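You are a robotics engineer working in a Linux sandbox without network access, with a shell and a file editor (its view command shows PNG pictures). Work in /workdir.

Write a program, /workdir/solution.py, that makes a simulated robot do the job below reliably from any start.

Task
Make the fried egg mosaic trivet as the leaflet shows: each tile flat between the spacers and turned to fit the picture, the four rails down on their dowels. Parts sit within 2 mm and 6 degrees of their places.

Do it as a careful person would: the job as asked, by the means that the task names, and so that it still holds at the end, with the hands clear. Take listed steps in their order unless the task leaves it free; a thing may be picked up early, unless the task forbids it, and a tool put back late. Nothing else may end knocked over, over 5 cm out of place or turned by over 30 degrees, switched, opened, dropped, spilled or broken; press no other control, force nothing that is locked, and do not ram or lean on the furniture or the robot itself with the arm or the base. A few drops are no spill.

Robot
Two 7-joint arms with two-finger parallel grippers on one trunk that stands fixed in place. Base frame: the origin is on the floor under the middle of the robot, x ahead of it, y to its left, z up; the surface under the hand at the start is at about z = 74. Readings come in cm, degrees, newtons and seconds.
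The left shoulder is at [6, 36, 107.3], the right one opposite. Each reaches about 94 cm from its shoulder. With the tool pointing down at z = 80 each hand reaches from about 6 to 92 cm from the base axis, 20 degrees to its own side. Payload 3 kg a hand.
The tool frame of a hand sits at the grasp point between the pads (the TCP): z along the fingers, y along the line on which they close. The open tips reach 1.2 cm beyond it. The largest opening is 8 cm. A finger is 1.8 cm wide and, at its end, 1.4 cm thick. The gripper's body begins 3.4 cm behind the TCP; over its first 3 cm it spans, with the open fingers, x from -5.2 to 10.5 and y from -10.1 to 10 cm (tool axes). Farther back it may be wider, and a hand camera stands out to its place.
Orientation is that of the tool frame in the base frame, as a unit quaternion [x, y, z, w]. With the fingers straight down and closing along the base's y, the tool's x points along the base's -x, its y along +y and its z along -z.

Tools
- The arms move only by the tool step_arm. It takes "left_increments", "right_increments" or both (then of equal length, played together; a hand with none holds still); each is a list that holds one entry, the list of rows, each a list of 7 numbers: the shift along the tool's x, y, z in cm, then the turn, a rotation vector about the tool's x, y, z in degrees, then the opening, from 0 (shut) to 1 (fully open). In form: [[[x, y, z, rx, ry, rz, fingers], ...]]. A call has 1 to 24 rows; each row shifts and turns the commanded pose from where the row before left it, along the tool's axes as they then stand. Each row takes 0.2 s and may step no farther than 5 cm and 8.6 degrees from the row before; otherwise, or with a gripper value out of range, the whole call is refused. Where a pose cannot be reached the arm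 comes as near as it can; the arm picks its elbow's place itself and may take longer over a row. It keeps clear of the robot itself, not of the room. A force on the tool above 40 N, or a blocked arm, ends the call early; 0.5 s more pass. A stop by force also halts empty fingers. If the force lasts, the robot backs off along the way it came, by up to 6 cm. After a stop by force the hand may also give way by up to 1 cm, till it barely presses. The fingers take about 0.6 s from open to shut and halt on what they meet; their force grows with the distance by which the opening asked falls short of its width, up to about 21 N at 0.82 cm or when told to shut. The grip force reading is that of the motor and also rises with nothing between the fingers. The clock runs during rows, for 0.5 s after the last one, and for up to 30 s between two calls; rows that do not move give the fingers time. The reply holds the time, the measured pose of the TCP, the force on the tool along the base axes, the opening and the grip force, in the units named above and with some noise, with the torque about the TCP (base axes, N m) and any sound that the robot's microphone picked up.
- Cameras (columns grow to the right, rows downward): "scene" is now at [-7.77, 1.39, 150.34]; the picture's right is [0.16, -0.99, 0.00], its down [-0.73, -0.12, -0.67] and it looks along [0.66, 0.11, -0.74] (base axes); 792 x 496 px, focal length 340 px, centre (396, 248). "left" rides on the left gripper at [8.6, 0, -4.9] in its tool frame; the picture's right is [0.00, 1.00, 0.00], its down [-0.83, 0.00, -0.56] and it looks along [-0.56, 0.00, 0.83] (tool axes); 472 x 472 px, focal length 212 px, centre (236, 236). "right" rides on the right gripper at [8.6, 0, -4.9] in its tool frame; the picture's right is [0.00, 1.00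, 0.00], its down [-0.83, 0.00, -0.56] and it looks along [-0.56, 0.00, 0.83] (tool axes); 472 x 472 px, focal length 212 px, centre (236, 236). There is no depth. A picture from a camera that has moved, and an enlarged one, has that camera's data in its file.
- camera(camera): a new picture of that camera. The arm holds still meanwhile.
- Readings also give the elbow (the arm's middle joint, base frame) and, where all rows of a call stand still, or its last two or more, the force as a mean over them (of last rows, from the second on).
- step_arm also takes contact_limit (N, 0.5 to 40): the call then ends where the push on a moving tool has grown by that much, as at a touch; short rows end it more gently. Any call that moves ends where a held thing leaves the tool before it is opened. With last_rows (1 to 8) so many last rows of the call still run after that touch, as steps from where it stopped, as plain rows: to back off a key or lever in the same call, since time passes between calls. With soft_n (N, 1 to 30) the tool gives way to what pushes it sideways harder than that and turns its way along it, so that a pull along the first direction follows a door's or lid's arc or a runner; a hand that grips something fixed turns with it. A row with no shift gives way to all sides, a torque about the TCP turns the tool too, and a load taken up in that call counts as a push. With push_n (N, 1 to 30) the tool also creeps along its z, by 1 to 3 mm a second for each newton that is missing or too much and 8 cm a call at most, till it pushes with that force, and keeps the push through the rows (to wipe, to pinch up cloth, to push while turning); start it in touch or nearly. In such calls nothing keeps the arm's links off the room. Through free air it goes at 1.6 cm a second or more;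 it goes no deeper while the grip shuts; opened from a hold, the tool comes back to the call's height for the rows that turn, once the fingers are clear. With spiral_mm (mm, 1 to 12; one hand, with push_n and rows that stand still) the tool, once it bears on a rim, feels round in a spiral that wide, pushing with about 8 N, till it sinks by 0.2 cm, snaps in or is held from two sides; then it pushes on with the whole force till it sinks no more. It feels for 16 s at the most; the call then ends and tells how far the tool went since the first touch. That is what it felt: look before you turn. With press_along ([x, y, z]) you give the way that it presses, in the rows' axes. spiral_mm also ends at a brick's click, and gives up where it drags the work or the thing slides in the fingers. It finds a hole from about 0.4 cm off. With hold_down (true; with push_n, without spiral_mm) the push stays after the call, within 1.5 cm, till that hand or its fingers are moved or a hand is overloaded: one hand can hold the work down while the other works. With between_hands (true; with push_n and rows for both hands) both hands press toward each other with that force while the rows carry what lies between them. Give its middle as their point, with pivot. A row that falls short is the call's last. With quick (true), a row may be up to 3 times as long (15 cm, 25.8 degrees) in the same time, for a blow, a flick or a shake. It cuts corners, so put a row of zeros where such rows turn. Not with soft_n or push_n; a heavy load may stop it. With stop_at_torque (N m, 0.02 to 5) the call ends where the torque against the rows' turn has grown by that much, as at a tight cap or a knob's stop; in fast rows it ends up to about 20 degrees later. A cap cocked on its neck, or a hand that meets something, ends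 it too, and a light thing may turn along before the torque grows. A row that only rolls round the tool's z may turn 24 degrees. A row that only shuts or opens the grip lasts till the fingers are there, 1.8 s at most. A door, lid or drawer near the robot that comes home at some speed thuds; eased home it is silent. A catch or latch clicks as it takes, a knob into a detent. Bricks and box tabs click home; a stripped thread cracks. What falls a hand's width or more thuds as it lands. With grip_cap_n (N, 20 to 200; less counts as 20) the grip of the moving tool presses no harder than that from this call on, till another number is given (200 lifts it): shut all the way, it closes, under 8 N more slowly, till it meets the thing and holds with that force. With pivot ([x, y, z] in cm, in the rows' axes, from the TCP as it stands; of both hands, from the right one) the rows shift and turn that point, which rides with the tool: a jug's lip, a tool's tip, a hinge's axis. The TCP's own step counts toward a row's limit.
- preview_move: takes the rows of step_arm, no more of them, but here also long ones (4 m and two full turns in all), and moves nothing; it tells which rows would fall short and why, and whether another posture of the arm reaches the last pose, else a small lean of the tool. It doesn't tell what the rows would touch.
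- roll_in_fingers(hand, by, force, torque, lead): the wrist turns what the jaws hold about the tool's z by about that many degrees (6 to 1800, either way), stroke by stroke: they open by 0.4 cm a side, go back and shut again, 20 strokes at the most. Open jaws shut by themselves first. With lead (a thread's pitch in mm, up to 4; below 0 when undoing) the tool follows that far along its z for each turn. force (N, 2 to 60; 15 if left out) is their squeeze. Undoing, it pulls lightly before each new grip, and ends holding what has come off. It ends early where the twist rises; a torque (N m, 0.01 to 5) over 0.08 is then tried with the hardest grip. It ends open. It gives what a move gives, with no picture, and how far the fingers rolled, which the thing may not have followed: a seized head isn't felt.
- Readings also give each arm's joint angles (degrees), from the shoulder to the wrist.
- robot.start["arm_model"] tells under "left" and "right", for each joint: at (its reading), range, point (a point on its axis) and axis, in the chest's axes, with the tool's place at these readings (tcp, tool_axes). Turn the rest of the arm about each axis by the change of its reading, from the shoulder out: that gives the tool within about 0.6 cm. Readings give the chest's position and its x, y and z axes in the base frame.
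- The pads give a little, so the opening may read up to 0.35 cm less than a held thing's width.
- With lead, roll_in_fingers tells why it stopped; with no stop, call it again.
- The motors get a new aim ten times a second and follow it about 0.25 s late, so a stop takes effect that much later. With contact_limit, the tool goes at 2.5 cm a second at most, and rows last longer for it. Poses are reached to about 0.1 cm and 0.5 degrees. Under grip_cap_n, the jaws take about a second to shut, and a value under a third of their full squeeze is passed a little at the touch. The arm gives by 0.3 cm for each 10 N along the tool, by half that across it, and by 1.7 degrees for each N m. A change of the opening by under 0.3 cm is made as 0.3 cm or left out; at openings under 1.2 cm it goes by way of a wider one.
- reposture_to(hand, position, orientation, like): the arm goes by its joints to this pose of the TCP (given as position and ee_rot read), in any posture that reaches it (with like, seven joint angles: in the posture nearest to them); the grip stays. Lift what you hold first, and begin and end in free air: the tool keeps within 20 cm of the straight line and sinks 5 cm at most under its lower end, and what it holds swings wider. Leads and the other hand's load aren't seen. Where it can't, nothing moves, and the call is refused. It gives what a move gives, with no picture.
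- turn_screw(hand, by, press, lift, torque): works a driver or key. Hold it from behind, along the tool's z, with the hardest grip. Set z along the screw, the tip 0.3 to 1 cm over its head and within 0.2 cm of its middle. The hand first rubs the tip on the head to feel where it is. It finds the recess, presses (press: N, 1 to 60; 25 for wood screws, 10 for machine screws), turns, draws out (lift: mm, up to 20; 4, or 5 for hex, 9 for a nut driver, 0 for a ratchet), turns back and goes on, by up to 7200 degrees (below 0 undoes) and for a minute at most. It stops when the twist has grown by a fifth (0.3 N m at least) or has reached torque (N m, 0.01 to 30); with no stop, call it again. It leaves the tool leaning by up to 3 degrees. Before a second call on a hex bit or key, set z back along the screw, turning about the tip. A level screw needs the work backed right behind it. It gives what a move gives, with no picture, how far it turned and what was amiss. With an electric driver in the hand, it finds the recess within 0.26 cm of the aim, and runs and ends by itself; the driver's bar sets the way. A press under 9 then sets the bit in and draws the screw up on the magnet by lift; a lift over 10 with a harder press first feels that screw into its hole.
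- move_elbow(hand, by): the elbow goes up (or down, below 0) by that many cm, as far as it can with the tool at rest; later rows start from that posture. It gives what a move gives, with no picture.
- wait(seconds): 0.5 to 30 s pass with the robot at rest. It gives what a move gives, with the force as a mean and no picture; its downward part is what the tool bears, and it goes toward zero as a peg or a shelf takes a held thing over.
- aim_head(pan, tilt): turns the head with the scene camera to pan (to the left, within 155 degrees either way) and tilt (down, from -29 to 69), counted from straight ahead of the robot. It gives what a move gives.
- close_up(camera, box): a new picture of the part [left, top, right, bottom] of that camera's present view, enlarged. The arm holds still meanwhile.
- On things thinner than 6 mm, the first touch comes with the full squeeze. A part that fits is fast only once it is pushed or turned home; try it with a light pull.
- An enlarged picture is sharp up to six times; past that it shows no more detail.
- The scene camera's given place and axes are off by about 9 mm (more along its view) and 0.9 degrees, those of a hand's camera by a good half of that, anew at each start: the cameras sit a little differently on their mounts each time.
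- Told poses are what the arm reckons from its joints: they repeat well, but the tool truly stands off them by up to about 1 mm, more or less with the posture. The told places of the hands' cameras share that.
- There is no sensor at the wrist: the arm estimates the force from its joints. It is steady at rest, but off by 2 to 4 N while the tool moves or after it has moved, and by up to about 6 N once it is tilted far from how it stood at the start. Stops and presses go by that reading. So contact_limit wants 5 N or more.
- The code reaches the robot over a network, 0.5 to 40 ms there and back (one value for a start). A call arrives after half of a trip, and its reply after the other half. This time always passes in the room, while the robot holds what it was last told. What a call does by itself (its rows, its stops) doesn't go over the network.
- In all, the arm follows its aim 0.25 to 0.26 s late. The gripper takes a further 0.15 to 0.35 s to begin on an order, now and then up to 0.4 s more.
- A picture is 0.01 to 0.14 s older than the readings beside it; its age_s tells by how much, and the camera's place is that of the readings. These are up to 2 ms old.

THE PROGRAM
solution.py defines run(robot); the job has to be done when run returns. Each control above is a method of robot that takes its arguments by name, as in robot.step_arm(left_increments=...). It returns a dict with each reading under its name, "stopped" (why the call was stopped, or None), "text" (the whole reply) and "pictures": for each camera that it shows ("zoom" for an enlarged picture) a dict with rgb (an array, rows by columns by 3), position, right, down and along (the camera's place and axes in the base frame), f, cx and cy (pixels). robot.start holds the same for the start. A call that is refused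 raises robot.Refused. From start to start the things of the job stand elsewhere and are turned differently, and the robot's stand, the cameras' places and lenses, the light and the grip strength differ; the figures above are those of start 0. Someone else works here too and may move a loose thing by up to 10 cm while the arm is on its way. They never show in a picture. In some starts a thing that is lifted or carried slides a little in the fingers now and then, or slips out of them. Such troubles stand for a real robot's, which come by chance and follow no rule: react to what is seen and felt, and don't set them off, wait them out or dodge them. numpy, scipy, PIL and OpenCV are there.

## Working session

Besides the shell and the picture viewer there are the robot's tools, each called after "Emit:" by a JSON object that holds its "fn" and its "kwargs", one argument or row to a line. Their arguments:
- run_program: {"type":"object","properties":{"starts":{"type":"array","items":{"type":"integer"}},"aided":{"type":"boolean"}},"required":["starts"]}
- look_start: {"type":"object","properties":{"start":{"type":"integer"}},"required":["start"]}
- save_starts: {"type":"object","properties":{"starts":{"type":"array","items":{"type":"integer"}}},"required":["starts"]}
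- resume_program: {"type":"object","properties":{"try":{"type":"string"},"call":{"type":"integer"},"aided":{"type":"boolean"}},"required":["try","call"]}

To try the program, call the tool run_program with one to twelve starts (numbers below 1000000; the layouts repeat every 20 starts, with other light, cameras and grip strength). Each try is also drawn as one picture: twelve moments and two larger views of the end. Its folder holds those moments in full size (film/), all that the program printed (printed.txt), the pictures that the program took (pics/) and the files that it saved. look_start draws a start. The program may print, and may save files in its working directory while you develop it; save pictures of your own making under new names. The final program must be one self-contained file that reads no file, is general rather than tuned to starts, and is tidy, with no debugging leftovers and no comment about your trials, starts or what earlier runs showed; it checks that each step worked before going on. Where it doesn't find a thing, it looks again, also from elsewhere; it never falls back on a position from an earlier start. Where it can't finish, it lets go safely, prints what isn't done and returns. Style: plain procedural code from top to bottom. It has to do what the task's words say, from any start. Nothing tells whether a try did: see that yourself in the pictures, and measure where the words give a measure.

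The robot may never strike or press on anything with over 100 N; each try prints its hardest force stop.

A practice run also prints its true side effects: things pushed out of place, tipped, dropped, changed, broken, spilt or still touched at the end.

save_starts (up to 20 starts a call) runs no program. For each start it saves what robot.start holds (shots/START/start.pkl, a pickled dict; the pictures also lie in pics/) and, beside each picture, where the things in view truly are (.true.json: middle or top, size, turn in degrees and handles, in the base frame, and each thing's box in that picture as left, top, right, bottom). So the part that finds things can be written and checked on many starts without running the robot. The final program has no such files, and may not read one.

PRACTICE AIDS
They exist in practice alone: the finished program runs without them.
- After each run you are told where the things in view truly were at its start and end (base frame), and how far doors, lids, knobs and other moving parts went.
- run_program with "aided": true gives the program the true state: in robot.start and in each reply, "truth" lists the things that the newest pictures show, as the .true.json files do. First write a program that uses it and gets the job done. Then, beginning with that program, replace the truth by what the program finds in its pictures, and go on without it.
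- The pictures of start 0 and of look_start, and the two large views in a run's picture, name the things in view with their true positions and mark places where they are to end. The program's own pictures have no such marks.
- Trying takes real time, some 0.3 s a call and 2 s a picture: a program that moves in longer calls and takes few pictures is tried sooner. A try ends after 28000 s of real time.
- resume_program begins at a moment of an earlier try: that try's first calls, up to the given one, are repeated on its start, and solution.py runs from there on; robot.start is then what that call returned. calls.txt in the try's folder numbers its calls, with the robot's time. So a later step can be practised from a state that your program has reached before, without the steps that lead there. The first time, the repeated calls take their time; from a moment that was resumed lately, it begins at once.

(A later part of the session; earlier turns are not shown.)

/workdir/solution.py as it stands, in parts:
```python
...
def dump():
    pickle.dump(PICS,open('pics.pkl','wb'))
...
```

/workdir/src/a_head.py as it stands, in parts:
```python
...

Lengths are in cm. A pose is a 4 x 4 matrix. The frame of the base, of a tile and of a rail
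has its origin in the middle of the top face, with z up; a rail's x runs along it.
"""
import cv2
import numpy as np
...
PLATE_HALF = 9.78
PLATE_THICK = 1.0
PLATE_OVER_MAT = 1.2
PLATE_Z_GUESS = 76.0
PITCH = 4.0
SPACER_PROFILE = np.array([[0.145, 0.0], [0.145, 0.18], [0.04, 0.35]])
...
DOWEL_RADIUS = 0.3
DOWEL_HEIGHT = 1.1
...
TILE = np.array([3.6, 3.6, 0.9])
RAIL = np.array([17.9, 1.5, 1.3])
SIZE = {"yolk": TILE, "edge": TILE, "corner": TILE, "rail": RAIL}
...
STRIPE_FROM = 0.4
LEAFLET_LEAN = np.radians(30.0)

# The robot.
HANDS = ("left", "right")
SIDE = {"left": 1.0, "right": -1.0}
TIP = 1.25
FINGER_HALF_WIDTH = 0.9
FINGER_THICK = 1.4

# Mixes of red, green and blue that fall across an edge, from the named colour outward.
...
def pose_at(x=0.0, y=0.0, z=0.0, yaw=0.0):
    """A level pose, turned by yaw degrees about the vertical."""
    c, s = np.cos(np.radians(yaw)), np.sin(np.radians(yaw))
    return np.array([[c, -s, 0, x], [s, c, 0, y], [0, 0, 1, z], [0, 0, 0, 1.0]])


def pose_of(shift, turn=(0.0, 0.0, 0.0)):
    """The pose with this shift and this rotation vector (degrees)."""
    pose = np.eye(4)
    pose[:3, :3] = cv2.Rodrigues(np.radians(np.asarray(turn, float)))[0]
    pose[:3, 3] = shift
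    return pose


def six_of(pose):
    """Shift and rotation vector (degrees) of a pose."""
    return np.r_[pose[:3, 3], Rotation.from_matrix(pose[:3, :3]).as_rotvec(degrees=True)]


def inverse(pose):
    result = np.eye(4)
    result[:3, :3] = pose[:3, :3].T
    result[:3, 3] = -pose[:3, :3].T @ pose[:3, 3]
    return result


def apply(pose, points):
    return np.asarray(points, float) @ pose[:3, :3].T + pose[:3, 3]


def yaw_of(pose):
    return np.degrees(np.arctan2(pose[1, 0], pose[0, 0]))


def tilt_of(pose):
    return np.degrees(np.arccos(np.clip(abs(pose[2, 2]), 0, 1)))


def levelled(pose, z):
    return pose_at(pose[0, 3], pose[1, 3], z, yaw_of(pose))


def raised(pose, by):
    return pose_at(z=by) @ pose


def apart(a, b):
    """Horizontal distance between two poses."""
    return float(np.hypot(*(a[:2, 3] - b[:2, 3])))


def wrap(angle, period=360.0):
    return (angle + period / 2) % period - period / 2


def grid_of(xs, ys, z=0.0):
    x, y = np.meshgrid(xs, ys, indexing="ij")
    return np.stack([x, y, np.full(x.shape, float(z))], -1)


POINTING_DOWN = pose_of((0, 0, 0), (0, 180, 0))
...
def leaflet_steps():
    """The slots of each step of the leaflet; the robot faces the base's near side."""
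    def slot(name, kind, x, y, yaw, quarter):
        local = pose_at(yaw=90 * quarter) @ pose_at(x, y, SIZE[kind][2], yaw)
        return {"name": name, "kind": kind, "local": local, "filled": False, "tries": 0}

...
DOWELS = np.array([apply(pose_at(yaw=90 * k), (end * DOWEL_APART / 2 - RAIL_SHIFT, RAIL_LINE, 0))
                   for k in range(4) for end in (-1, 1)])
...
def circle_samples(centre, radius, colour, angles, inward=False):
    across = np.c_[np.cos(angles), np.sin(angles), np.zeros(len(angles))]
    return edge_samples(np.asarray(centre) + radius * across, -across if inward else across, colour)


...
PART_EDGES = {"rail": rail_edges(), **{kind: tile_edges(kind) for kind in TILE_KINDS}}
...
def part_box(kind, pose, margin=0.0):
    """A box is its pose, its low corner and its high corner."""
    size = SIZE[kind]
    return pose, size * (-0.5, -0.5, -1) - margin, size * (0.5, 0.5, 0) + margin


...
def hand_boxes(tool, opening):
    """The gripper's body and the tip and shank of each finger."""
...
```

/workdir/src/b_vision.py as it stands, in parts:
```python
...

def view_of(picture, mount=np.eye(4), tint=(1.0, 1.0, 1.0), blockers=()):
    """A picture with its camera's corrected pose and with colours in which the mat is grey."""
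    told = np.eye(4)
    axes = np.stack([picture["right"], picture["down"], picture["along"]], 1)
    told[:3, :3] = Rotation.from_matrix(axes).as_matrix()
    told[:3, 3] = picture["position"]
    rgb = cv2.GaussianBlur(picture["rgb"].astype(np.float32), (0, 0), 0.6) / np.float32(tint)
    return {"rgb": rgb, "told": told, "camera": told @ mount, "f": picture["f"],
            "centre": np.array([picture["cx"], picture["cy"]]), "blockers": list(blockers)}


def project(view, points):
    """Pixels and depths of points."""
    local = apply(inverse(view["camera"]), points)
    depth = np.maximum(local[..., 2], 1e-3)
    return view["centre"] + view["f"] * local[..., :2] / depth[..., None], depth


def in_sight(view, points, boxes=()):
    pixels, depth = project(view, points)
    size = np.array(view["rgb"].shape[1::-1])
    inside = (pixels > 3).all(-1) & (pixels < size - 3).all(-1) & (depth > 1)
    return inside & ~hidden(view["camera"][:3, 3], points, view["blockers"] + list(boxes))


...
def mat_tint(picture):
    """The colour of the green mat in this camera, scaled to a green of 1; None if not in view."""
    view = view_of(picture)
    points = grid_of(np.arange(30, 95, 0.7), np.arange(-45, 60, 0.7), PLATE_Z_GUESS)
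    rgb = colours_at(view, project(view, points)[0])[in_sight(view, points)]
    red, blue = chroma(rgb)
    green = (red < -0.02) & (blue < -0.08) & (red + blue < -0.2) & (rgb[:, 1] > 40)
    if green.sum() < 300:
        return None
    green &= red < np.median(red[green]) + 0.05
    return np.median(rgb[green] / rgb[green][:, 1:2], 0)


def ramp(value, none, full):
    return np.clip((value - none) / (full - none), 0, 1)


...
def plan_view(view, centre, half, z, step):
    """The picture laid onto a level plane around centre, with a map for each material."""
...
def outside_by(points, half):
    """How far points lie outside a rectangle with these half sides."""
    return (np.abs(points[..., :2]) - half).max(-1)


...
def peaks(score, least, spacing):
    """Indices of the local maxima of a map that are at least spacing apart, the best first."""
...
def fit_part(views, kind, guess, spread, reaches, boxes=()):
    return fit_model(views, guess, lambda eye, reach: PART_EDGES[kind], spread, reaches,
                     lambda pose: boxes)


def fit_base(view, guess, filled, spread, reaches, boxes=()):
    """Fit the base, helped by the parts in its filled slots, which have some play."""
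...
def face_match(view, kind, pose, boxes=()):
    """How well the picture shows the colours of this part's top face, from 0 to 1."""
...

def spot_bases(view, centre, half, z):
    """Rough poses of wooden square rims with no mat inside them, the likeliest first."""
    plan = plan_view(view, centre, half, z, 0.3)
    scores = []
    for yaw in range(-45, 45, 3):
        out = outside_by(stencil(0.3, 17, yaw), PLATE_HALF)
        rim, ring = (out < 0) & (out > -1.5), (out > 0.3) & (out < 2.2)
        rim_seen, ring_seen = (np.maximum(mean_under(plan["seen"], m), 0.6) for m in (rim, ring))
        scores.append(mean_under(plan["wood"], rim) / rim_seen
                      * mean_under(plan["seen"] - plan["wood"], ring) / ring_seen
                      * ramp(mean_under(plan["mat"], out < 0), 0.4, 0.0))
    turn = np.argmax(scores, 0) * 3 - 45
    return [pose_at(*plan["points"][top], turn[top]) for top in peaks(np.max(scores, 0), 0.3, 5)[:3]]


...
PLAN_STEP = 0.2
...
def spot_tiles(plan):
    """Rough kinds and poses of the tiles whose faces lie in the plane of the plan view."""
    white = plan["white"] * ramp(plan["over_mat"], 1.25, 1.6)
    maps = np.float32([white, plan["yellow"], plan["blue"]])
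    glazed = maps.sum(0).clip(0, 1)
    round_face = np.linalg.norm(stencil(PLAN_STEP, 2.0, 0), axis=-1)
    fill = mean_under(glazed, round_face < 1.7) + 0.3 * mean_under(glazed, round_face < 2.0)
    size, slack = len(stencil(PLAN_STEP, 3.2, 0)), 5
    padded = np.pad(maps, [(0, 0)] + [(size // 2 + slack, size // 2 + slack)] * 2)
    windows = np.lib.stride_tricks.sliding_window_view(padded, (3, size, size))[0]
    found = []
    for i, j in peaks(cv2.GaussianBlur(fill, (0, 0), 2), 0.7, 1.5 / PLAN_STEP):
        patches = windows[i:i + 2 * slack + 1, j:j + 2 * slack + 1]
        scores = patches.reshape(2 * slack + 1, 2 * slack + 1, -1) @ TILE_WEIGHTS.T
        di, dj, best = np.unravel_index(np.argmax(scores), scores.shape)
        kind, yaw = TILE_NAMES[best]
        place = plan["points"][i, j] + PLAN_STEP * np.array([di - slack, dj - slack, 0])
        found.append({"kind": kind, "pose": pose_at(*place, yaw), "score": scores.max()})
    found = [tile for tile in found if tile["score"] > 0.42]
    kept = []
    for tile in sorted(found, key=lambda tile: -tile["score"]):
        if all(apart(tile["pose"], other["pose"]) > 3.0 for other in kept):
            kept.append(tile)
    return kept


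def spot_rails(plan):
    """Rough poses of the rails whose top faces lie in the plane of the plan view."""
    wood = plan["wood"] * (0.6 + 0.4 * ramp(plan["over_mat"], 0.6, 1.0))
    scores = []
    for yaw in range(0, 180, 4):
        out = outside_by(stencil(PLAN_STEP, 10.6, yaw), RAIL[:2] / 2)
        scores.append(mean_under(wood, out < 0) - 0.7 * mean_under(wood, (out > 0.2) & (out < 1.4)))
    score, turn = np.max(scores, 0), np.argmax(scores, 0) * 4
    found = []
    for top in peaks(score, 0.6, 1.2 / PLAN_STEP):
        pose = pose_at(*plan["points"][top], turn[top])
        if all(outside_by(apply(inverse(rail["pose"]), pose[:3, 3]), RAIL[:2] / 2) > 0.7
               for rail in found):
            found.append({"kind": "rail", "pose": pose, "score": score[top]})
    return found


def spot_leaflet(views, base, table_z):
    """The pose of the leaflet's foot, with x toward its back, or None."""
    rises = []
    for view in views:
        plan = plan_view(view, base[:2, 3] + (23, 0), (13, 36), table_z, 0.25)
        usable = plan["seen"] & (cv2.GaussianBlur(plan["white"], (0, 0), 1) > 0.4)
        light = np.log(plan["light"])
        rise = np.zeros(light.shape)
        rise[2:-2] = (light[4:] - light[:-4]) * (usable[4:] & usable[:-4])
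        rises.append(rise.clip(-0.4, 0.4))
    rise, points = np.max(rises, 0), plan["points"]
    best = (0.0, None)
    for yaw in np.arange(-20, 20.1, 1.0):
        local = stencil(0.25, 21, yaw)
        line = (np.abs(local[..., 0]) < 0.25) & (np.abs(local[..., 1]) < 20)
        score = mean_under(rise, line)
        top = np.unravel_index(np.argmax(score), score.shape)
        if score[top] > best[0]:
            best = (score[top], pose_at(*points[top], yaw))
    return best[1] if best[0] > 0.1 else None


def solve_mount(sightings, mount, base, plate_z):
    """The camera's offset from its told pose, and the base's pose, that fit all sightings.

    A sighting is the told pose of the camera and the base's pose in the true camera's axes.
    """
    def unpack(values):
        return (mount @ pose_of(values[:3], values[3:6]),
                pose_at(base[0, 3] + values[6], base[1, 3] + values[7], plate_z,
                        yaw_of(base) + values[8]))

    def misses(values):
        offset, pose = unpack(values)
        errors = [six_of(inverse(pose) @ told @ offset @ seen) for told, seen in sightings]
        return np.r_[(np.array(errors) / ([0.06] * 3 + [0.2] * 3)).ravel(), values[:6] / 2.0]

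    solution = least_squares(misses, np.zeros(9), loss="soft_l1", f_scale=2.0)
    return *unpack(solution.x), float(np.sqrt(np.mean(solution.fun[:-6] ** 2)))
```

```bash
cd /workdir && python - <<'EOF'
s=open('src/a_head.py').read()
s=s.replace('''Lengths are in cm. A pose is a 4 x 4 matrix. The frame of the base, of a tile and of a rail
has its origin in the middle of the top face, with z up; a rail's x runs along it.
''','''Lengths are in cm, in the robot's axes, with heights counted from the top of the base's plate.
A pose is a 4 x 4 matrix. The frame of the base, of a tile and of a rail has its origin in the
middle of the top face, with z up; a rail's x runs along it.
''')
s=s.replace('''PLATE_OVER_MAT = 1.2
PLATE_Z_GUESS = 76.0
''','''MAT_Z = -1.2
TABLE_Z = -1.4
''')
s=s.replace('''LEAFLET_LEAN = np.radians(30.0)
''','''LEAFLET_LEAN = np.radians(30.0)
LEAFLET_HALF = 24.0
''')
s=s.replace('''TIP = 1.25
FINGER_HALF_WIDTH = 0.9
FINGER_THICK = 1.4
''','''SHOULDER = np.array([6.0, 36.0, 107.3])
WRIST_REACH = 71.9
WRIST_BEHIND_TCP = 20.7
WRIST_BESIDE_TCP = 8.8
ROLL_MIDDLE = -45.0
ROLL_HALF_RANGE = 164.0
TIP = 1.25
FINGER_HALF_WIDTH = 0.9
FINGER_THICK = 1.4
FULL_OPENING = 8.0
HAND_HULL = np.array([(x, y, z) for z in (-3.4, -7.0) for x, half in ((-5.2, 4), (-3.2, 10.1), (3.2, 10.1), (10.5, 2.5))
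                      for y in (-half, half)])

# The way of working.
PLATE_Z_GUESS = 76.0
GRIP_DEPTH = {"yolk": 0.35, "edge": 0.35, "corner": 0.35, "rail": 0.6}
FINGER_GAP = 0.5
LOOK_HEIGHT = 5.0
CARRY_Z = 1.8
TOUCH_N = 6.0
''')
open('src/a_head.py','w').write(s)

s=open('src/b_vision.py').read()
s=s.replace('''def view_of(picture, mount=np.eye(4), tint=(1.0, 1.0, 1.0), blockers=()):''','''def view_of(picture, plate_z, mount=np.eye(4), tint=(1.0, 1.0, 1.0), blockers=()):''')
s=s.replace('''    told[:3, 3] = picture["position"]
''','''    told[:3, 3] = np.asarray(picture["position"]) - (0, 0, plate_z)
''')
s=s.replace('''    view = view_of(picture)
    points = grid_of(np.arange(30, 95, 0.7), np.arange(-45, 60, 0.7), PLATE_Z_GUESS)''','''    view = view_of(picture, PLATE_Z_GUESS)
    points = grid_of(np.arange(30, 95, 0.7), np.arange(-45, 60, 0.7), MAT_Z)''')
s=s.replace('''def spot_bases(view, centre, half, z):''','''def spot_bases(view, centre, half):''').replace('plan = plan_view(view, centre, half, z, 0.3)','plan = plan_view(view, centre, half, 0.0, 0.3)')
s=s.replace('tile["score"] > 0.42','tile["score"] > 0.5')
s=s.replace('def spot_leaflet(views, base, table_z):','def spot_leaflet(views, base):').replace('table_z, 0.25','TABLE_Z, 0.25')
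s=s.replace('def solve_mount(sightings, mount, base, plate_z):','def solve_mount(sightings, base):')
s=s.replace('''        return (mount @ pose_of(values[:3], values[3:6]),
                pose_at(base[0, 3] + values[6], base[1, 3] + values[7], plate_z,
                        yaw_of(base) + values[8]))''','''        return pose_of(values[:3], values[3:6]), base @ pose_at(*values[6:8], yaw=values[8])''')
s=s.replace('''def spot_rails(plan):
    """Rough poses of the rails whose top faces lie in the plane of the plan view."""
    wood = plan["wood"] * (0.6 + 0.4 * ramp(plan["over_mat"], 0.6, 1.0))
''','''def spot_rails(plan, base):
    """Rough poses of the rails beside the base whose tops lie in the plane of the plan view."""
    beside = outside_by(apply(inverse(base), plan["points"]), PLATE_HALF) > 0.2
    wood = plan["wood"] * (0.6 + 0.4 * ramp(plan["over_mat"], 0.6, 1.0)) * beside
''').replace('peaks(score, 0.6, 1.2 / PLAN_STEP)','peaks(score, 0.5, 1.2 / PLAN_STEP)')
open('src/b_vision.py','w').write(s)
EOF
cat > src/c_arms.py <<'EOF'

# ---------------------------------------------------------------- what the arms can do

def shoulder_of(hand):
    return SHOULDER * (1, SIDE[hand], 1) - (0, 0, PLATE_Z_GUESS)


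def azimuth(hand, point):
    ahead, aside = point[:2] - shoulder_of(hand)[:2]
    return np.degrees(np.arctan2(aside, ahead))


def middle_yaw(hand, point):
    """The tool's yaw at this point when the wrist is in the middle of its range."""
    return azimuth(hand, point) + SIDE[hand] * ROLL_MIDDLE


def stance_of(hand, tool):
    """A tool pose as x, y, z, lean about x and y, and the yaw within the wrist's range."""
    lean = np.cross(tool[:3, 2], (0, 0, 1))
    lean *= tilt_of(tool) / (np.linalg.norm(lean) + 1e-12)
    yaw = yaw_of(pose_of((0, 0, 0), -lean) @ tool @ POINTING_DOWN)
    middle = middle_yaw(hand, tool[:3, 3])
    return np.r_[tool[:3, 3], lean[:2], middle + wrap(yaw - middle)]


def tool_of(stance):
    return pose_of(stance[:3], (*stance[3:5], 0)) @ pose_at(yaw=stance[5]) @ POINTING_DOWN


def upright(point, yaw):
    return pose_at(*point, yaw) @ POINTING_DOWN


def spare_reach(hand, tool):
    wrist = tool[:3, 3] - WRIST_BEHIND_TCP * tool[:3, 2] - shoulder_of(hand)
    along = wrist @ tool[:3, 2]
    return WRIST_REACH - np.hypot(along, np.linalg.norm(wrist - along * tool[:3, 2]) - WRIST_BESIDE_TCP)


def spare_roll(hand, tool):
    return ROLL_HALF_RANGE - abs(stance_of(hand, tool)[5] - middle_yaw(hand, tool[:3, 3]))


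def leaflet_room(job, points):
    """The least distance of these points from the leaflet."""
    ahead, aside, height = apply(inverse(job["leaflet"]), points).T
    in_front = height * np.sin(LEAFLET_LEAN) - ahead * np.cos(LEAFLET_LEAN)
    return np.maximum(in_front, np.abs(aside) - LEAFLET_HALF).min()


def strain(job, hand, tool):
    """How near this pose is to the arm's limits and to the things around; infinite beyond them."""
    reach = spare_reach(hand, tool)
    if reach < 1.0:
        return np.inf
    roll = spare_roll(hand, tool) - tilt_of(tool)
    hull = apply(tool, HAND_HULL)
    room = leaflet_room(job, hull)
    if roll < 8 or room < 0.3 or hull[:, 2].min() < RAIL[2] + 0.2:
        return np.inf
    return 3 * ramp(reach, 6, 1) + 3 * ramp(roll, 35, 8) + 6 * ramp(room, 2.0, 0.3)


# ---------------------------------------------------------------- moving

def tool_pose(job, hand):
    pose = np.eye(4)
    pose[:3, :3] = Rotation.from_quat(job["now"][f"{hand}_ee_rot"]).as_matrix()
    pose[:3, 3] = job["now"][f"{hand}_position"]
    return raised(pose, -job[hand]["plate_z"])


def rows_through(job, hand, poses):
    poses = [tool_pose(job, hand), *poses]
    return [[*map(float, six_of(inverse(a) @ b)), job[hand]["opening"] / FULL_OPENING]
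            for a, b in zip(poses, poses[1:])]


def steer(job, hand, poses, **options):
    """Go through the poses, one a row, and tell whether nothing stopped the hand."""
    rows = rows_through(job, hand, poses)
    for first in range(0, len(rows), 24):
        job["now"] = job["robot"].step_arm(**{f"{hand}_increments": [rows[first:first + 24]]}, **options)
        if job["now"]["stopped"]:
            return False
    return True


def line(hand, start, goal, pace=4.0, turn_pace=8.0):
    """Poses from start to goal, at most pace apart, that keep the wrist within its range."""
    a, b = stance_of(hand, start), stance_of(hand, goal)
    turn = np.linalg.norm((b - a)[3:5]) + abs(b[5] - a[5])
    count = int(max(1, np.ceil(np.linalg.norm((b - a)[:3]) / pace), np.ceil(turn / turn_pace)))
    return [tool_of(a + (b - a) * (n + 1) / count) for n in range(count)]


def shift(job, hand, goal, pace=4.0, **options):
    return steer(job, hand, line(hand, tool_pose(job, hand), goal, pace), **options)


def travel(job, hand, goal, load=np.zeros((0, 3))):
    """Go to the goal, drawing back from the leaflet to turn; load holds points of a held part."""
    def room(tool):
        return leaflet_room(job, apply(tool, np.vstack([HAND_HULL, load])))

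    start = tool_pose(job, hand)
    least = min(room(start), room(goal), 1.5) - 0.1
    for back in range(0, 22, 3):
        corners = [start, pose_at(-back) @ start, pose_at(-back) @ goal, goal] if back else [start, goal]
        poses = [pose for a, b in zip(corners, corners[1:]) for pose in line(hand, a, b)]
        if min(map(room, poses)) > least:
            break
    if not steer(job, hand, poses + [goal]):
        return False
    miss = six_of(inverse(goal) @ tool_pose(job, hand))
    return np.linalg.norm(miss[:3]) < 1.0 and np.linalg.norm(miss[3:]) < 4.0


def rise_to(job, hand, z):
    """Lift the TCP straight up to at least this height."""
    tool = tool_pose(job, hand)
    return tool[2, 3] > z - 0.3 or shift(job, hand, raised(tool, z - tool[2, 3]), 1.5)


def set_fingers(job, hand, opening):
    job[hand]["opening"] = float(np.clip(opening, 0, FULL_OPENING))
    steer(job, hand, [tool_pose(job, hand)])


def is_reachable(job, hand, poses):
    """Ask the robot whether the hand can go through these poses."""
    poses = [tool_pose(job, hand), *poses]
    way = [pose for a, b in zip(poses, poses[1:]) for pose in line(hand, a, b, 40.0, 80.0)]
    reply = job["robot"].preview_move(**{f"{hand}_increments": [rows_through(job, hand, way)[:24]]})
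    return "short" not in reply["text"]


def park(job, hand):
    """Take the hand high up and out to its own side."""
    rise_to(job, hand, LOOK_HEIGHT)
    tool = tool_pose(job, hand)
    goal = upright((42, 40 * SIDE[hand], 28), 0)
    if apart(tool, goal) > 2:
        travel(job, hand, raised(pose_at(*(goal - tool)[:2, 3] * 0.2) @ tool, max(0, 20 - tool[2, 3])))
        travel(job, hand, goal)


def make_way_for(job, hand):
    for other in HANDS:
        if other != hand:
            park(job, other)
    rise_to(job, hand, LOOK_HEIGHT)
EOF
cat > src/d_look.py <<'EOF'

# ---------------------------------------------------------------- looking

def hand_view(job, hand, picture):
    arm = job[hand]
    blockers = hand_boxes(tool_pose(job, hand), job["now"][f"{hand}_width"])
    return view_of(picture, arm["plate_z"], arm["mount"], arm["tint"], blockers)


def look(job, hand):
    return hand_view(job, hand, job["robot"].camera(camera=hand)["pictures"][hand])


def look_closely(job, hand, view, points):
    """An enlarged picture of the part of the view that shows these points."""
    size = min(view["rgb"].shape[:2])
    pixels = project(view, points)[0].clip(0, size)
    low, high = pixels.min(0), pixels.max(0)
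    half = np.clip((high - low).max() / 2 + 10, size / 12, size / 2)
    centre = np.clip((low + high) / 2, half, size - half)
    box = [float(value) for value in (*(centre - half), *(centre + half))]
    return hand_view(job, hand, job["robot"].close_up(camera=hand, box=box)["pictures"]["zoom"])


def filled_slots(job):
    return [slot for step in job["steps"] for slot in step if slot["filled"]]


def search_base(job, view):
    """The base's pose in a picture, wherever it stands now, or None."""
    def fit(guess):
        return fit_base(view, guess, filled_slots(job), (2, 2, 2, 2, 2, 4),
                        (1.4, 1.0, 0.7, 0.4, 0.25, 0.15, 0.1))

    pose, share = fit(job["base"])
    if share < 0.8:
        others = [fit(guess) for guess in spot_bases(view, job["base"][:2, 3], (28, 28))]
        pose, share = max([(pose, share)] + others, key=lambda result: result[1])
    return pose if share > 0.6 else None


def track_base(job, view, boxes=()):
    """The base's exact pose in a picture if it is still where it was, else None."""
    pose, share = fit_base(view, job["base"], filled_slots(job), (0.3, 0.3, 0.1, 0.3, 0.3, 1.0),
                           (0.7, 0.4, 0.25, 0.15, 0.1), boxes)
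    if share < 0.5:
        return None
    job["base"] = levelled(pose, 0.0)
    return pose


def same_pose(kind, a, b, distance, angle):
    period = 180 if kind == "rail" else 360
    return apart(a, b) < distance and abs(wrap(yaw_of(a) - yaw_of(b), period)) < angle


def overlap(a, b):
    """Whether two findings lie so near each other that they are the same part."""
    if (a["kind"] == "rail") != (b["kind"] == "rail"):
        return False
    reach = RAIL[:2] * (0.5, 0.8) if a["kind"] == "rail" else TILE[:2] * 0.7
    return outside_by(apply(inverse(a["pose"]), b["pose"][:3, 3]), reach) < 0


def share_in_sight(view, kind, pose):
    return in_sight(view, apply(pose, PART_EDGES[kind][:, :3])).mean()


def confirm_part(view, part, known):
    """The part as fitted to the picture, or None if the picture does not show it there."""
    kind = part["kind"]
    pose, share = fit_part([view], kind, part["pose"], (0.5, 0.5, 0.03, 0.1, 0.1, 6),
                           (0.6, 0.35, 0.2, 0.12))
    face = face_match(view, kind, pose)
    stayed = known and same_pose(kind, pose, part["pose"], 0.5, 5)
    if share < (0.72 if kind == "rail" else 0.5) or face < (0.45 if stayed else 0.7):
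        return None
    return {"kind": kind, "pose": pose, "score": share + face}


def update_loose_parts(job, view, centre, half):
    """Bring the list of loose parts up to date within a rectangle of a picture."""
    def judged(part, least):
        inside = outside_by(part["pose"][:3, 3] - (*centre, 0), np.array(half)) < 0
        return inside and share_in_sight(view, part["kind"], part["pose"]) > least

    def beside_base(part):
        place = part["pose"][:3, 3]
        return (outside_by(apply(inverse(job["base"]), place), PLATE_HALF) > 0.5
                and leaflet_room(job, [place]) > 0)

    wide = np.array(half) + 3.5
    spotted = spot_tiles(plan_view(view, centre, wide, MAT_Z + TILE[2], PLAN_STEP))
    spotted += spot_rails(plan_view(view, centre, wide + 7, MAT_Z + RAIL[2], PLAN_STEP), job["base"])
    seen = [confirm_part(view, part, False) for part in spotted if judged(part, 0.7) and beside_base(part)]
    seen += [confirm_part(view, part, True) for part in job["loose"] if judged(part, 0.5)]
    unseen = [part for part in job["loose"] if not judged(part, 0.9)]
    job["loose"] = []
    for part in sorted(filter(None, seen), key=lambda part: -part["score"]) + unseen:
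        if not any(overlap(other, part) for other in job["loose"]):
            job["loose"].append(part)


# ---------------------------------------------------------------- getting ready

def find_base(job):
    """Find the base roughly with the head's camera, looking around if need be."""
    robot, picture = job["robot"], job["now"]["pictures"]["scene"]
    for pan in (None, 0, 25, -25):
        if pan is not None:
            for hand in HANDS:
                park(job, hand)
            robot.aim_head(pan=pan, tilt=48)
            picture = robot.camera(camera="scene")["pictures"]["scene"]
        tint = mat_tint(picture)
        guesses = [] if tint is None else spot_bases(view_of(picture, PLATE_Z_GUESS, tint=tint), (62, 0), (38, 50))
        if guesses:
            job["base"] = guesses[0]
            job["leaflet"] = pose_at(PLATE_HALF + 7, 0, TABLE_Z) @ levelled(guesses[0], 0.0)
            return True
    return False


def within_reach(hand, point, reach=72.0):
    """The point, drawn toward the shoulder if it is farther from it than reach."""
    away = np.r_[point[:2] - shoulder_of(hand)[:2], 0]
    return point - away * max(0.0, 1 - reach / np.linalg.norm(away))


def survey_poses(job, hand):
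    """Poses that show the hand's side of the mat, its middle, and the base from several sides."""
    centre, side = job["base"][:3, 3], SIDE[hand]
    facing = azimuth(hand, centre)
    stands = [(-4, 18, 24, 0), (-7, 2, 24, 0), (0, 0, 16, facing + 45 * side), (0, 0, 15, facing - 50 * side),
              (-2, 0, 18, facing), (0, 0, 20, facing + 20 * side), (0, 0, 20, facing - 30 * side)]
    return [upright(within_reach(hand, centre + (x, y * side, z)), yaw) for x, y, z, yaw in stands]


def feel_plate(job, hand):
    """Touch the floor of a cell with shut fingers; its height by this arm, or None."""
    cell = apply(job["base"], (-PITCH / 2, SIDE[hand] * PITCH / 2, 0))
    above = upright(cell + (0, 0, TIP + 2.0), yaw_of(job["base"]))
    job[hand]["opening"] = 0.0
    if not travel(job, hand, raised(above, 3)) or not shift(job, hand, raised(above, -1.2), 0.3, contact_limit=TOUCH_N):
        rise_to(job, hand, tool_pose(job, hand)[2, 3] + 0.7)
    touched = not shift(job, hand, raised(tool_pose(job, hand), -3.0), 0.07, contact_limit=TOUCH_N)
    height = tool_pose(job, hand)[2, 3] - TIP
    rise_to(job, hand, height + LOOK_HEIGHT)
    return height if touched else None


def survey(job, hand):
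    """Calibrate the hand's camera and height on the base; the pictures taken, or None."""
    arm, views, sightings = job[hand], [], []
    make_way_for(job, hand)
    for pose in survey_poses(job, hand):
        travel(job, hand, pose)
        picture = job["robot"].camera(camera=hand)["pictures"][hand]
        if not views and mat_tint(picture) is not None:
            arm["tint"] = mat_tint(picture)
        views.append(hand_view(job, hand, picture))
        base = search_base(job, views[-1])
        if base is None:
            continue
        sighting = (views[-1]["told"], inverse(views[-1]["camera"]) @ base)
        mount, base, error = solve_mount(sightings + [sighting], levelled(base, 0.0))
        if error > 2.5:
            sightings = []
            continue
        sightings.append(sighting)
        arm["mount"], job["base"] = mount, base
        if len(sightings) >= 4:
            break
    height = feel_plate(job, hand) if len(sightings) >= 3 else None
    if height is None:
        return None
    arm["plate_z"] += height
    arm["mount"], job["base"], _ = solve_mount([(raised(told, -height), seen) for told, seen in sightings], job["base"])
    for view in views:
        view["camera"] = raised(view["told"], -height) @ arm["mount"]
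    return views


def get_ready(job):
    """Find the base, the leaflet and the loose parts, and calibrate both hands."""
    if not find_base(job):
        return False
    views = []
    for hand in reversed(HANDS):
        taken = survey(job, hand) or survey(job, hand)
        if not taken:
            return False
        views += taken[:2]
    leaflet = spot_leaflet(views, job["base"])
    if leaflet is not None:
        job["leaflet"] = leaflet
    for view in views:
        update_loose_parts(job, view, (job["base"][0, 3], view["camera"][1, 3]), (22, 22))
    return True
EOF
```

```text
(no output)
```

```bash
cd /workdir && cat > src/e_plan.py <<'EOF'

# ---------------------------------------------------------------- planning

def opening_for(kind):
    return SIZE[kind][1] + 2 * FINGER_GAP


def grips_for(kind, for_slot):
    """Poses of the tool in a part's frame, with their costs.

    A grip for a slot is shallow, since the fingers are too thick to go between two tiles.
    """
    rail = kind == "rail"
    offsets = np.arange(-7.5, 7.6, 1.5) if rail else (0.0, -0.7, 0.7)
    pitches = (0, -10, 10, -20, 20) if not for_slot else (0, -10, 10) if rail else (0,)
    rolls = (0, -6, 6, -10, 10, -13, 13) if rail and not for_slot else (0,)
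    grips = []
    for turn, offset, pitch, roll in product(range(0, 360, 180 if rail else 90), offsets, pitches, rolls):
        dip = (FINGER_HALF_WIDTH * abs(pitch) + (opening_for(kind) / 2 + FINGER_THICK) * abs(roll)) / 57.3
        depth = GRIP_DEPTH[kind] if for_slot else SIZE[kind][2] - 0.2 - dip
        tip = pose_at(yaw=turn) @ pose_of((offset, 0, -depth), (roll, pitch, 0))
        cost = abs(offset) * (0.5 if rail else 1.5) + 0.3 * abs(pitch) + 0.3 * abs(roll)
        grips.append((tip @ pose_at(z=TIP) @ POINTING_DOWN, cost))
    return grips


def top_points(kind, pose):
    length, width = SIZE[kind][:2]
    return apply(pose, grid_of(np.linspace(-length / 2, length / 2, int(length / 0.5) + 2),
                               np.linspace(-width / 2, width / 2, int(width / 0.5) + 2)).reshape(-1, 3))


def dowel_points(base):
    ring = circle_samples((0, 0, DOWEL_HEIGHT), DOWEL_RADIUS, "any", np.arange(8) * np.pi / 4)[:, :3]
    return apply(base, (DOWELS[:, None] + ring).reshape(-1, 3))


def obstacles(job, but=None):
    """Points on the tops of everything on the mat except one part."""
    span = np.linspace(-PLATE_HALF, PLATE_HALF, 36)
    points = [apply(job["base"], grid_of(span, span).reshape(-1, 3)), dowel_points(job["base"])]
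    points += [top_points(slot["kind"], job["base"] @ slot["local"]) for slot in filled_slots(job)]
    points += [top_points(part["kind"], part["pose"]) for part in job["loose"] if part is not but]
    return np.vstack(points)


def finger_room(tool, opening, points):
    """The least distance from the two fingers of the points that stand above their tips."""
    local = apply(inverse(tool), points)
    local = local[local[:, 2] < TIP + 0.1]
    local[:, 1] = np.abs(local[:, 1]) - (opening + FINGER_THICK) / 2
    return outside_by(local, np.array([FINGER_HALF_WIDTH, FINGER_THICK / 2])).min(initial=9.0)


def crowding(tool, kind, points):
    room = finger_room(tool, opening_for(kind), points)
    return np.inf if room < 0.25 else 4 * ramp(room, 0.8, 0.25)


def pick_costs(job, hand, part, grips):
    """For each grip, what it costs to take the part with it."""
    points = obstacles(job, part)
    points = points[np.linalg.norm(points - part["pose"][:3, 3], axis=1) < SIZE[part["kind"]][0] / 2 + 6]
    costs = np.array([cost + strain(job, hand, part["pose"] @ grip) for grip, cost in grips])
    for n in np.flatnonzero(np.isfinite(costs)):
        costs[n] += crowding(part["pose"] @ grips[n][0], part["kind"], points)
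    return costs + 0.03 * apart(part["pose"], tool_pose(job, hand))


def slot_costs(job, hand, slot, local, grips):
    """For each grip, what it costs to set a part down at this pose on the base with it."""
    dowels = dowel_points(job["base"])
    others = [top_points(other["kind"], job["base"] @ other["local"]) for other in filled_slots(job)]
    costs = []
    for grip, _ in grips:
        tool, width = job["base"] @ local @ grip, SIZE[slot["kind"]][1]
        on_dowel = slot["kind"] != "rail" and finger_room(tool, width + 0.3, dowels) < 0.2
        on_tile = bool(others) and finger_room(tool, width + 0.1, np.vstack(others)) < 0
        costs.append(strain(job, hand, tool) + 8 * on_dowel + 1.5 * on_tile)
    return np.array(costs)


def ways_in(slot):
    """The poses on the base in which a part fills the slot; a rail fits either way round."""
    return [slot["local"] @ pose_at(yaw=turn) for turn in ((0, 180) if slot["kind"] == "rail" else (0,))]


def cheapest_reachable(job, plans):
    for plan in sorted(plans, key=lambda plan: plan["cost"])[:12]:
        pick, put = plan["part"]["pose"] @ plan["grip"], plan["goal"] @ plan["grip"]
        make_way_for(job, plan["hand"])
        if is_reachable(job, plan["hand"], [raised(pick, LOOK_HEIGHT), pick, raised(put, 2), put]):
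            return plan
    return None


def plan_direct(job, slots):
    """The best way to bring a loose part into one of the slots with one grip, or None."""
    kind = slots[0]["kind"]
    grips, plans = grips_for(kind, True), []
    for hand in HANDS:
        takes = [(part, pick_costs(job, hand, part, grips)) for part in job["loose"] if part["kind"] == kind]
        puts = [(slot, local, slot_costs(job, hand, slot, local, grips))
                for slot in slots for local in ways_in(slot)]
        for (part, take), (slot, local, put) in product(takes, puts):
            costs = take + put + 2 * (slot["tries"] + job["misses"].count((hand, kind)))
            plans += [{"hand": hand, "part": part, "grip": grips[n][0], "slot": slot, "local": local,
                       "goal": job["base"] @ local, "cost": costs[n]}
                      for n in np.argsort(costs)[:2] if np.isfinite(costs[n])]
    return cheapest_reachable(job, plans)


def free_places(job, kind, but=None):
    """Poses on the mat beside the base with room for a part and the fingers."""
    points = obstacles(job, but)
    places = []
    for x, y, yaw in product((-14, -10, -6, -2, 2), (-26, -21, -16, -8, 0, 8, 16, 21, 26), range(0, 360, 45)):
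        pose = job["base"] @ pose_at(x, y, MAT_Z + SIZE[kind][2], yaw)
        on_mat = apply(inverse(job["base"]), top_points(kind, pose))[:, 0].min() > -18
        margin = (1.5, 3.0) if kind == "rail" else (2.4, 2.4)
        if on_mat and outside_by(apply(inverse(pose), points), SIZE[kind][:2] / 2 + margin).min() > 0:
            places.append(pose)
    return places


def plan_relay(job, slots):
    """The best way to bring a loose part to a place from which a hand can fit it, or None."""
    kind = slots[0]["kind"]
    firm, shallow = grips_for(kind, False), grips_for(kind, True)
    puts = {hand: np.min([slot_costs(job, hand, slot, local, shallow)
                          for slot in slots for local in ways_in(slot)], 0) for hand in HANDS}
    onward = []
    for place in free_places(job, kind):
        costs = [cost + put + strain(job, hand, place @ grip) for hand in HANDS
                 for (grip, cost), put in zip(shallow, puts[hand]) if np.isfinite(put)]
        onward.append((min(costs, default=np.inf) + 0.05 * apart(place, job["base"]), place))
    onward = sorted((entry for entry in onward if np.isfinite(entry[0])), key=lambda entry: entry[0])
    plans = []
    for hand, part in product(HANDS, [part for part in job["loose"] if part["kind"] == kind]):
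        takes = pick_costs(job, hand, part, firm)
        for n in [n for n in np.argsort(takes)[:6] if np.isfinite(takes[n])]:
            costs = [takes[n] + later + strain(job, hand, place @ firm[n][0]) + 0.05 * apart(place, part["pose"])
                     for later, place in onward]
            if np.isfinite(min(costs, default=np.inf)):
                plans.append({"hand": hand, "part": part, "grip": firm[n][0], "slot": None,
                              "goal": onward[np.argmin(costs)][1], "cost": min(costs)})
    return cheapest_reachable(job, plans)
EOF
cat > src/f_work.py <<'EOF'

# ---------------------------------------------------------------- taking and setting down

def is_holding(job, hand, kind):
    return abs(job["now"][f"{hand}_width"] - SIZE[kind][1] + 0.1) < 0.35


def underside(kind, pose):
    return pose @ pose_at(z=-SIZE[kind][2])


def sight_part(job, hand, part):
    """Look at a part from just above its grip; the part as it lies now, or None if it is gone."""
    view = look(job, hand)
    update_loose_parts(job, view, part["pose"][:2, 3], (9, 9))
    return next((other for other in job["loose"] if other["kind"] == part["kind"]
                 and same_pose(part["kind"], other["pose"], part["pose"], 1.5, 15)), None)


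def take(job, plan):
    """Grip the planned part and lift it; tell whether the hand holds it."""
    hand, kind, planned = plan["hand"], plan["part"]["kind"], plan["part"]["pose"]
    job[hand]["opening"] = opening_for(kind)
    if not travel(job, hand, raised(planned @ plan["grip"], LOOK_HEIGHT)):
        return False
    part = sight_part(job, hand, plan["part"])
    if part is None:
        return False
    half_turns = round(wrap(yaw_of(planned) - yaw_of(part["pose"])) / 180)
    tool = levelled(part["pose"], MAT_Z + SIZE[kind][2]) @ pose_at(yaw=180 * half_turns) @ plan["grip"]
    if finger_room(tool, opening_for(kind), obstacles(job, part)) < 0.1:
        return False
    if not (shift(job, hand, raised(tool, 2.0)) and shift(job, hand, tool, 0.3, contact_limit=2 * TOUCH_N)):
        return False
    set_fingers(job, hand, 0.0)
    if not is_holding(job, hand, kind):
        set_fingers(job, hand, opening_for(kind) + 1)
        return False
    job["loose"] = [other for other in job["loose"] if other is not part]
    lift = CARRY_Z - MAT_Z
    return shift(job, hand, raised(tool_pose(job, hand), lift), 1.0) and is_holding(job, hand, kind)


def carry(job, plan):
    """Bring the held part over its goal; tell whether it is still held."""
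    hand, kind = plan["hand"], plan["part"]["kind"]
    over = raised(plan["goal"], CARRY_Z + SIZE[kind][2] - plan["goal"][2, 3])
    load = top_points(kind, inverse(plan["grip"]))
    return travel(job, hand, over @ plan["grip"], load) and is_holding(job, hand, kind)


def sight_held(job, plan):
    """The poses of the held part and of the base from one place, each None if not made out."""
    hand, kind = plan["hand"], plan["part"]["kind"]
    guess = tool_pose(job, hand) @ inverse(plan["grip"])
    view = look(job, hand)
    close = view if kind == "rail" else look_closely(job, hand, view, top_points(kind, guess))
    held, share = fit_part([close], kind, guess, (0.4, 0.1, 0.15, 2, 4, 2), (0.5, 0.3, 0.2, 0.12, 0.08))
    base = track_base(job, view, [part_box(kind, held, 0.1)])
    return held if share > 0.5 and face_match(close, kind, held) > 0.45 else None, base


def let_go(job, hand, kind):
    shift(job, hand, raised(tool_pose(job, hand), 0.08))
    set_fingers(job, hand, SIZE[kind][1] + 0.7)
    rise_to(job, hand, tool_pose(job, hand)[2, 3] + LOOK_HEIGHT)


def set_aside(job, plan):
    """Set the held part down on the mat at the plan's goal."""
    hand, kind = plan["hand"], plan["part"]["kind"]
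    shift(job, hand, raised(plan["goal"] @ plan["grip"], 0.6), 0.4, contact_limit=2 * TOUCH_N)
    shift(job, hand, raised(plan["goal"] @ plan["grip"], -0.5), 0.1, contact_limit=TOUCH_N)
    let_go(job, hand, kind)
    job["loose"].append({"kind": kind, "pose": plan["goal"]})


def insert(job, plan):
    """Line the held part up with its slot by sight and lower it in; tell whether it went in."""
    hand, kind = plan["hand"], plan["part"]["kind"]
    for _ in range(4):
        held, base = sight_held(job, plan)
        if held is None or base is None:
            return False
        tool = tool_pose(job, hand)
        plan["grip"] = inverse(held) @ tool
        seat, bottom = underside(kind, base @ plan["local"]), underside(kind, held)
        if tilt_of(held) < 2.5:
            bottom = levelled(bottom, bottom[2, 3])
        seated = levelled(seat, seat[2, 3]) @ inverse(bottom) @ tool
        if apart(seat, bottom) < 0.4 and tilt_of(held) < 2.5:
            break
        shift(job, hand, raised(seated, CARRY_Z))
    shift(job, hand, raised(seated, 1.4))
    shift(job, hand, raised(seated, -0.3), 0.1, contact_limit=TOUCH_N)
    note("down", kind=kind, left=tool_pose(job, hand)[2, 3] - seated[2, 3], miss=six_of(inverse(seated) @ tool_pose(job, hand)))
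    let_go(job, hand, kind)
    return True


def sight_slot(job, hand, slot):
    """The pose of the part at a slot, in the slot's frame, or None if there is none."""
    view = look(job, hand)
    base = track_base(job, view)
    if base is None:
        return None
    kind, seat = slot["kind"], base @ slot["local"]
    close = view if kind == "rail" else look_closely(job, hand, view, top_points(kind, seat))
    pose, share = fit_part([close], kind, seat, (0.4, 0.4, 0.3, 5, 5, 5), (0.5, 0.3, 0.2, 0.12, 0.08))
    note("slot", name=slot["name"], off=six_of(inverse(seat) @ pose), share=share, face=face_match(close, kind, pose))
    return inverse(seat) @ pose if share > 0.5 and face_match(close, kind, pose) > 0.45 else None


def do_step(job, step):
    for _ in range(3 * len(step) + 4):
        slots = [slot for slot in step if not slot["filled"]]
        if not slots:
            return True
        plan = plan_direct(job, slots) or plan_relay(job, slots)
        if plan is None:
            return False
        hand = plan["hand"]
        if not take(job, plan):
            if is_holding(job, hand, plan["part"]["kind"]):
                return False
            rise_to(job, hand, 16)
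            update_loose_parts(job, look(job, hand), plan["part"]["pose"][:2, 3], (15, 15))
            continue
        if not carry(job, plan):
            return False
        if plan["slot"] is None:
            set_aside(job, plan)
        elif insert(job, plan):
            sight_slot(job, hand, plan["slot"])
            plan["slot"]["filled"] = True
        else:
            return False
    return False


def run(robot):
    job = {"robot": robot, "now": robot.start, "steps": leaflet_steps(), "loose": [], "misses": []}
    for hand in HANDS:
        job[hand] = {"plate_z": PLATE_Z_GUESS, "mount": np.eye(4), "tint": (1.0, 1.0, 1.0), "opening": FULL_OPENING}
    job["leaflet"] = pose_at(110, 0, TABLE_Z)
    if get_ready(job):
        for step in job["steps"]:
            if not do_step(job, step):
                break
    for hand in HANDS:
        park(job, hand)
    missing = [slot["name"] for step in job["steps"] for slot in step if not slot["filled"]]
    print("Not done: " + ", ".join(missing) if missing else "The trivet is finished.")
EOF
sed -i 's/^import cv2$/from itertools import product\n\nimport cv2/' src/a_head.py
cat > hooks.py <<'EOF'

# ======== development hooks ========
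import pickle as _pk, time as _tm, traceback as _tb
_LOG=open('log.txt','w'); _J={}; _PICS=[]; _N=[0]
def _f(v):
    if isinstance(v,np.ndarray):
        if v.shape==(4,4): v=six_of(v)
        return '['+' '.join(f'{x:.2f}' for x in v.ravel())+']'
    if isinstance(v,(float,np.floating)): return f'{v:.2f}'
    if isinstance(v,(tuple,list)): return '('+', '.join(map(_f,v))+')'
    if isinstance(v,dict): return '{'+', '.join(f'{k}:{_f(x)}' for k,x in v.items() if k in('kind','pose','name','hand','part','slot','cost','goal'))+'}'
    return str(v)
def note(tag,**k):
    j=_J.get('job'); t=j['now'].get('time_s',0) if j else 0
    _LOG.write(f'{_N[0]:4d} {t:6.1f} {tag} '+' '.join(f'{a}={_f(b)}' for a,b in k.items())+'\n'); _LOG.flush()
class _Robot:
    def __init__(s,r): s._r=r; s.start=r.start; s.Refused=r.Refused
    def __getattr__(s,name):
        fn=getattr(s._r,name)
        def call(**k):
            r=fn(**k); _N[0]+=1
            if r.get('stopped'):
                h='left' if 'left_increments' in k else 'right'
                note('STOP',why=r['stopped'][:110],at=np.array(r.get(h+'_position',[0])),F=np.array(r.get(h+'_force',[0])),w=r.get(h+'_width'))
            if name=='preview_move' and 'short' in r['text']: note('preview',text=r['text'][:200])
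            if 'sound' in r.get('text','') or 'heard' in r.get('text',''): note('sound',text=[l for l in r['text'].split('\n') if 'sound' in l or 'heard' in l][0][:150])
            if 'truth' in r and r['truth'] and name in('camera','close_up'): _J['truth']=r['truth']
            return r
        return call
def _trace(name,show=lambda a,r:{'r':r}):
    fn=globals().get(name)
    if fn is None: return
    def w(*a,**k):
        if a and isinstance(a[0],dict) and 'robot' in a[0]: _J['job']=a[0]
        r=fn(*a,**k); d=show(a,r)
        if d is not None: note(name,**d)
        return r
    globals()[name]=w
_hv=hand_view
def hand_view(job,hand,picture):
    v=_hv(job,hand,picture); v['n']=_N[0]
    _PICS.append(dict(n=_N[0],hand=hand,jpg=cv2.imencode('.png',picture['rgb'])[1],pic={k:x for k,x in picture.items() if k!='rgb'},arm=dict(job[hand]),tool=tool_pose(job,hand),width=job['now'][hand+'_width'],base=job['base'],filled=[s['name'] for s in filled_slots(job)],loose=list(job['loose']),leaflet=job['leaflet'],truth=_J.get('truth')))
    return v
_fp=fit_part; _FITS=[]
def fit_part(views,kind,guess,spread,reaches,boxes=()):
    r=_fp(views,kind,guess,spread,reaches,boxes); _FITS.append(dict(n=views[0].get('n'),kind=kind,guess=guess,pose=r[0],share=r[1],spread=spread)); return r
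_fb=fit_base
def fit_base(view,guess,*a,**k):
    r=_fb(view,guess,*a,**k); _FITS.append(dict(n=view.get('n'),kind='base',guess=guess,pose=r[0],share=r[1])); return r
def _last(kind):
    f=[f for f in _FITS if (f['kind']=='base')==(kind=='base')][-1]; return (inverse(f['guess'])@f['pose'],f['share'])
def _plan(a,r):
    if r is None: return {'r':None}
    return dict(hand=r['hand'],to=r['slot']['name'] if r['slot'] else r['goal'],part=r['part']['pose'][:2,3],grip=r['grip']@POINTING_DOWN,cost=r['cost'])
_trace('find_base',lambda a,r:dict(r=r,base=a[0].get('base')))
_trace('survey',lambda a,r:dict(hand=a[1],n=r and len(r),mount=a[0][a[1]]['mount'],z=a[0][a[1]]['plate_z'],base=a[0]['base']))
_trace('get_ready',lambda a,r:dict(r=r,leaflet=a[0]['leaflet'],kinds=''.join(sorted(p['kind'][0] for p in a[0]['loose']))))
_trace('plan_direct',_plan); _trace('plan_relay',_plan)
for _n in ('take','carry','insert','travel'): _trace(_n,lambda a,r:None if r else dict(r=r))
_trace('sight_part',lambda a,r:dict(r=None if r is None else inverse(a[2]['pose'])@r['pose']))
_trace('sight_held',lambda a,r:dict(ok=[x is not None for x in r],held=_last('part'),base=_last('base')))
_run=run
def run(robot):
    t0=_tm.time()
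    try: (globals().get('experiment') or _run)(_Robot(robot))
    except Exception: note('EXC',tb=_tb.format_exc()); print(_tb.format_exc()[-600:])
    finally:
        note('end',real=_tm.time()-t0); _pk.dump((_PICS,_FITS),open('dbg.pkl','wb'))
EOF
cat > build.py <<'EOF'
import glob,sys
src=''.join(open(f).read() for f in sorted(glob.glob('/workdir/src/*.py')))
if 'final' not in sys.argv:
    for f in sys.argv[1:]: src+='\n'+open(f).read()
    src+=open('/workdir/hooks.py').read()
open('/workdir/solution.py','w').write(src); compile(src,'solution.py','exec'); print(len(src.split('\n')),'lines')
EOF
python build.py
```

```text
1346 lines
```

Emit:
{"fn": "run_program", "kwargs": {
  "starts": [2],
  "aided": true
}}

```text
start 2: the program ran to its end; ended at 107 s after 73 calls; force stops 0; side effects: none; picture: runs/007_start2/film.png
truly, at the start (base frame, cm): trivet base middle [57.7, 3.3, 75.9], turned -90.0 degrees; yolk tile middle [44.3, 26.4, 75.2], turned -91.0 degrees; edge tile middle [59.3, 18.8, 75.2], turned 177.0 degrees; edge tile middle [51.6, -12.2, 75.2], turned -94.0 degrees; corner tile middle [61.0, -10.8, 75.2], turned -103.0 degrees; frame rail middle [42.7, 3.4, 75.4], turned -90.0 degrees; yolk tile middle [51.8, 26.3, 75.2], turned -91.0 degrees; edge tile middle [66.6, -19.8, 75.2], turned -89.0 degrees; edge tile middle [59.3, 26.3, 75.2], turned 1.0 degrees; corner tile middle [59.1, -19.7, 75.2], turned 5.0 degrees; frame rail middle [70.6, 4.8, 75.4], turned -92.0 degrees; yolk tile middle [53.7, 18.4, 75.2], turned -20.0 degrees; edge tile middle [44.1, -19.6, 75.2], turned 177.0 degrees; edge tile middle [45.4, -12.5, 75.2], turned -156.0 degrees; corner tile middle [51.6, -19.7, 75.2], turned -2.0 degrees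; frame rail middle [55.9, 34.8, 75.4], turned 0.0 degrees
truly, at the end (base frame, cm): trivet base middle [57.7, 3.3, 75.9], turned -90.0 degrees; yolk tile middle [44.3, 26.4, 75.2], turned -91.0 degrees; edge tile middle [59.3, 18.8, 75.2], turned 177.0 degrees; edge tile middle [51.6, -12.2, 75.2], turned -94.0 degrees; corner tile middle [61.0, -10.8, 75.2], turned -103.0 degrees; frame rail middle [42.7, 3.4, 75.4], turned -90.0 degrees; yolk tile middle [54.8, 7.8, 77.2], turned -152.0 degrees; edge tile middle [66.6, -19.8, 75.2], turned -89.0 degrees; edge tile middle [59.3, 26.3, 75.2], turned 1.0 degrees; corner tile middle [59.1, -19.7, 75.2], turned 5.0 degrees; frame rail middle [70.6, 4.8, 75.4], turned -92.0 degrees; yolk tile middle [59.7, 5.3, 76.4], turned 1.0 degrees; edge tile middle [44.1, -19.6, 75.2], turned 177.0 degrees; edge tile middle [45.4, -12.5, 75.2], turned -156.0 degrees; corner tile middle [51.6, -19.7, 75.2], turned -2.0 degrees; frame rail middle [55.9, 34.8, 75.4], turned 0.0 degrees
Not done: near right yolk tile, far right yolk tile, far edge tile 1, far edge tile 2, left edge tile 1, left edge tile 2, near edge tile 1, near edge tile 2, right edge tile 1, right edge tile 2, far left corner tile, near left corner tile, near right corner tile, far right corner tile, near rail, right rail, far rail, left rail
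```

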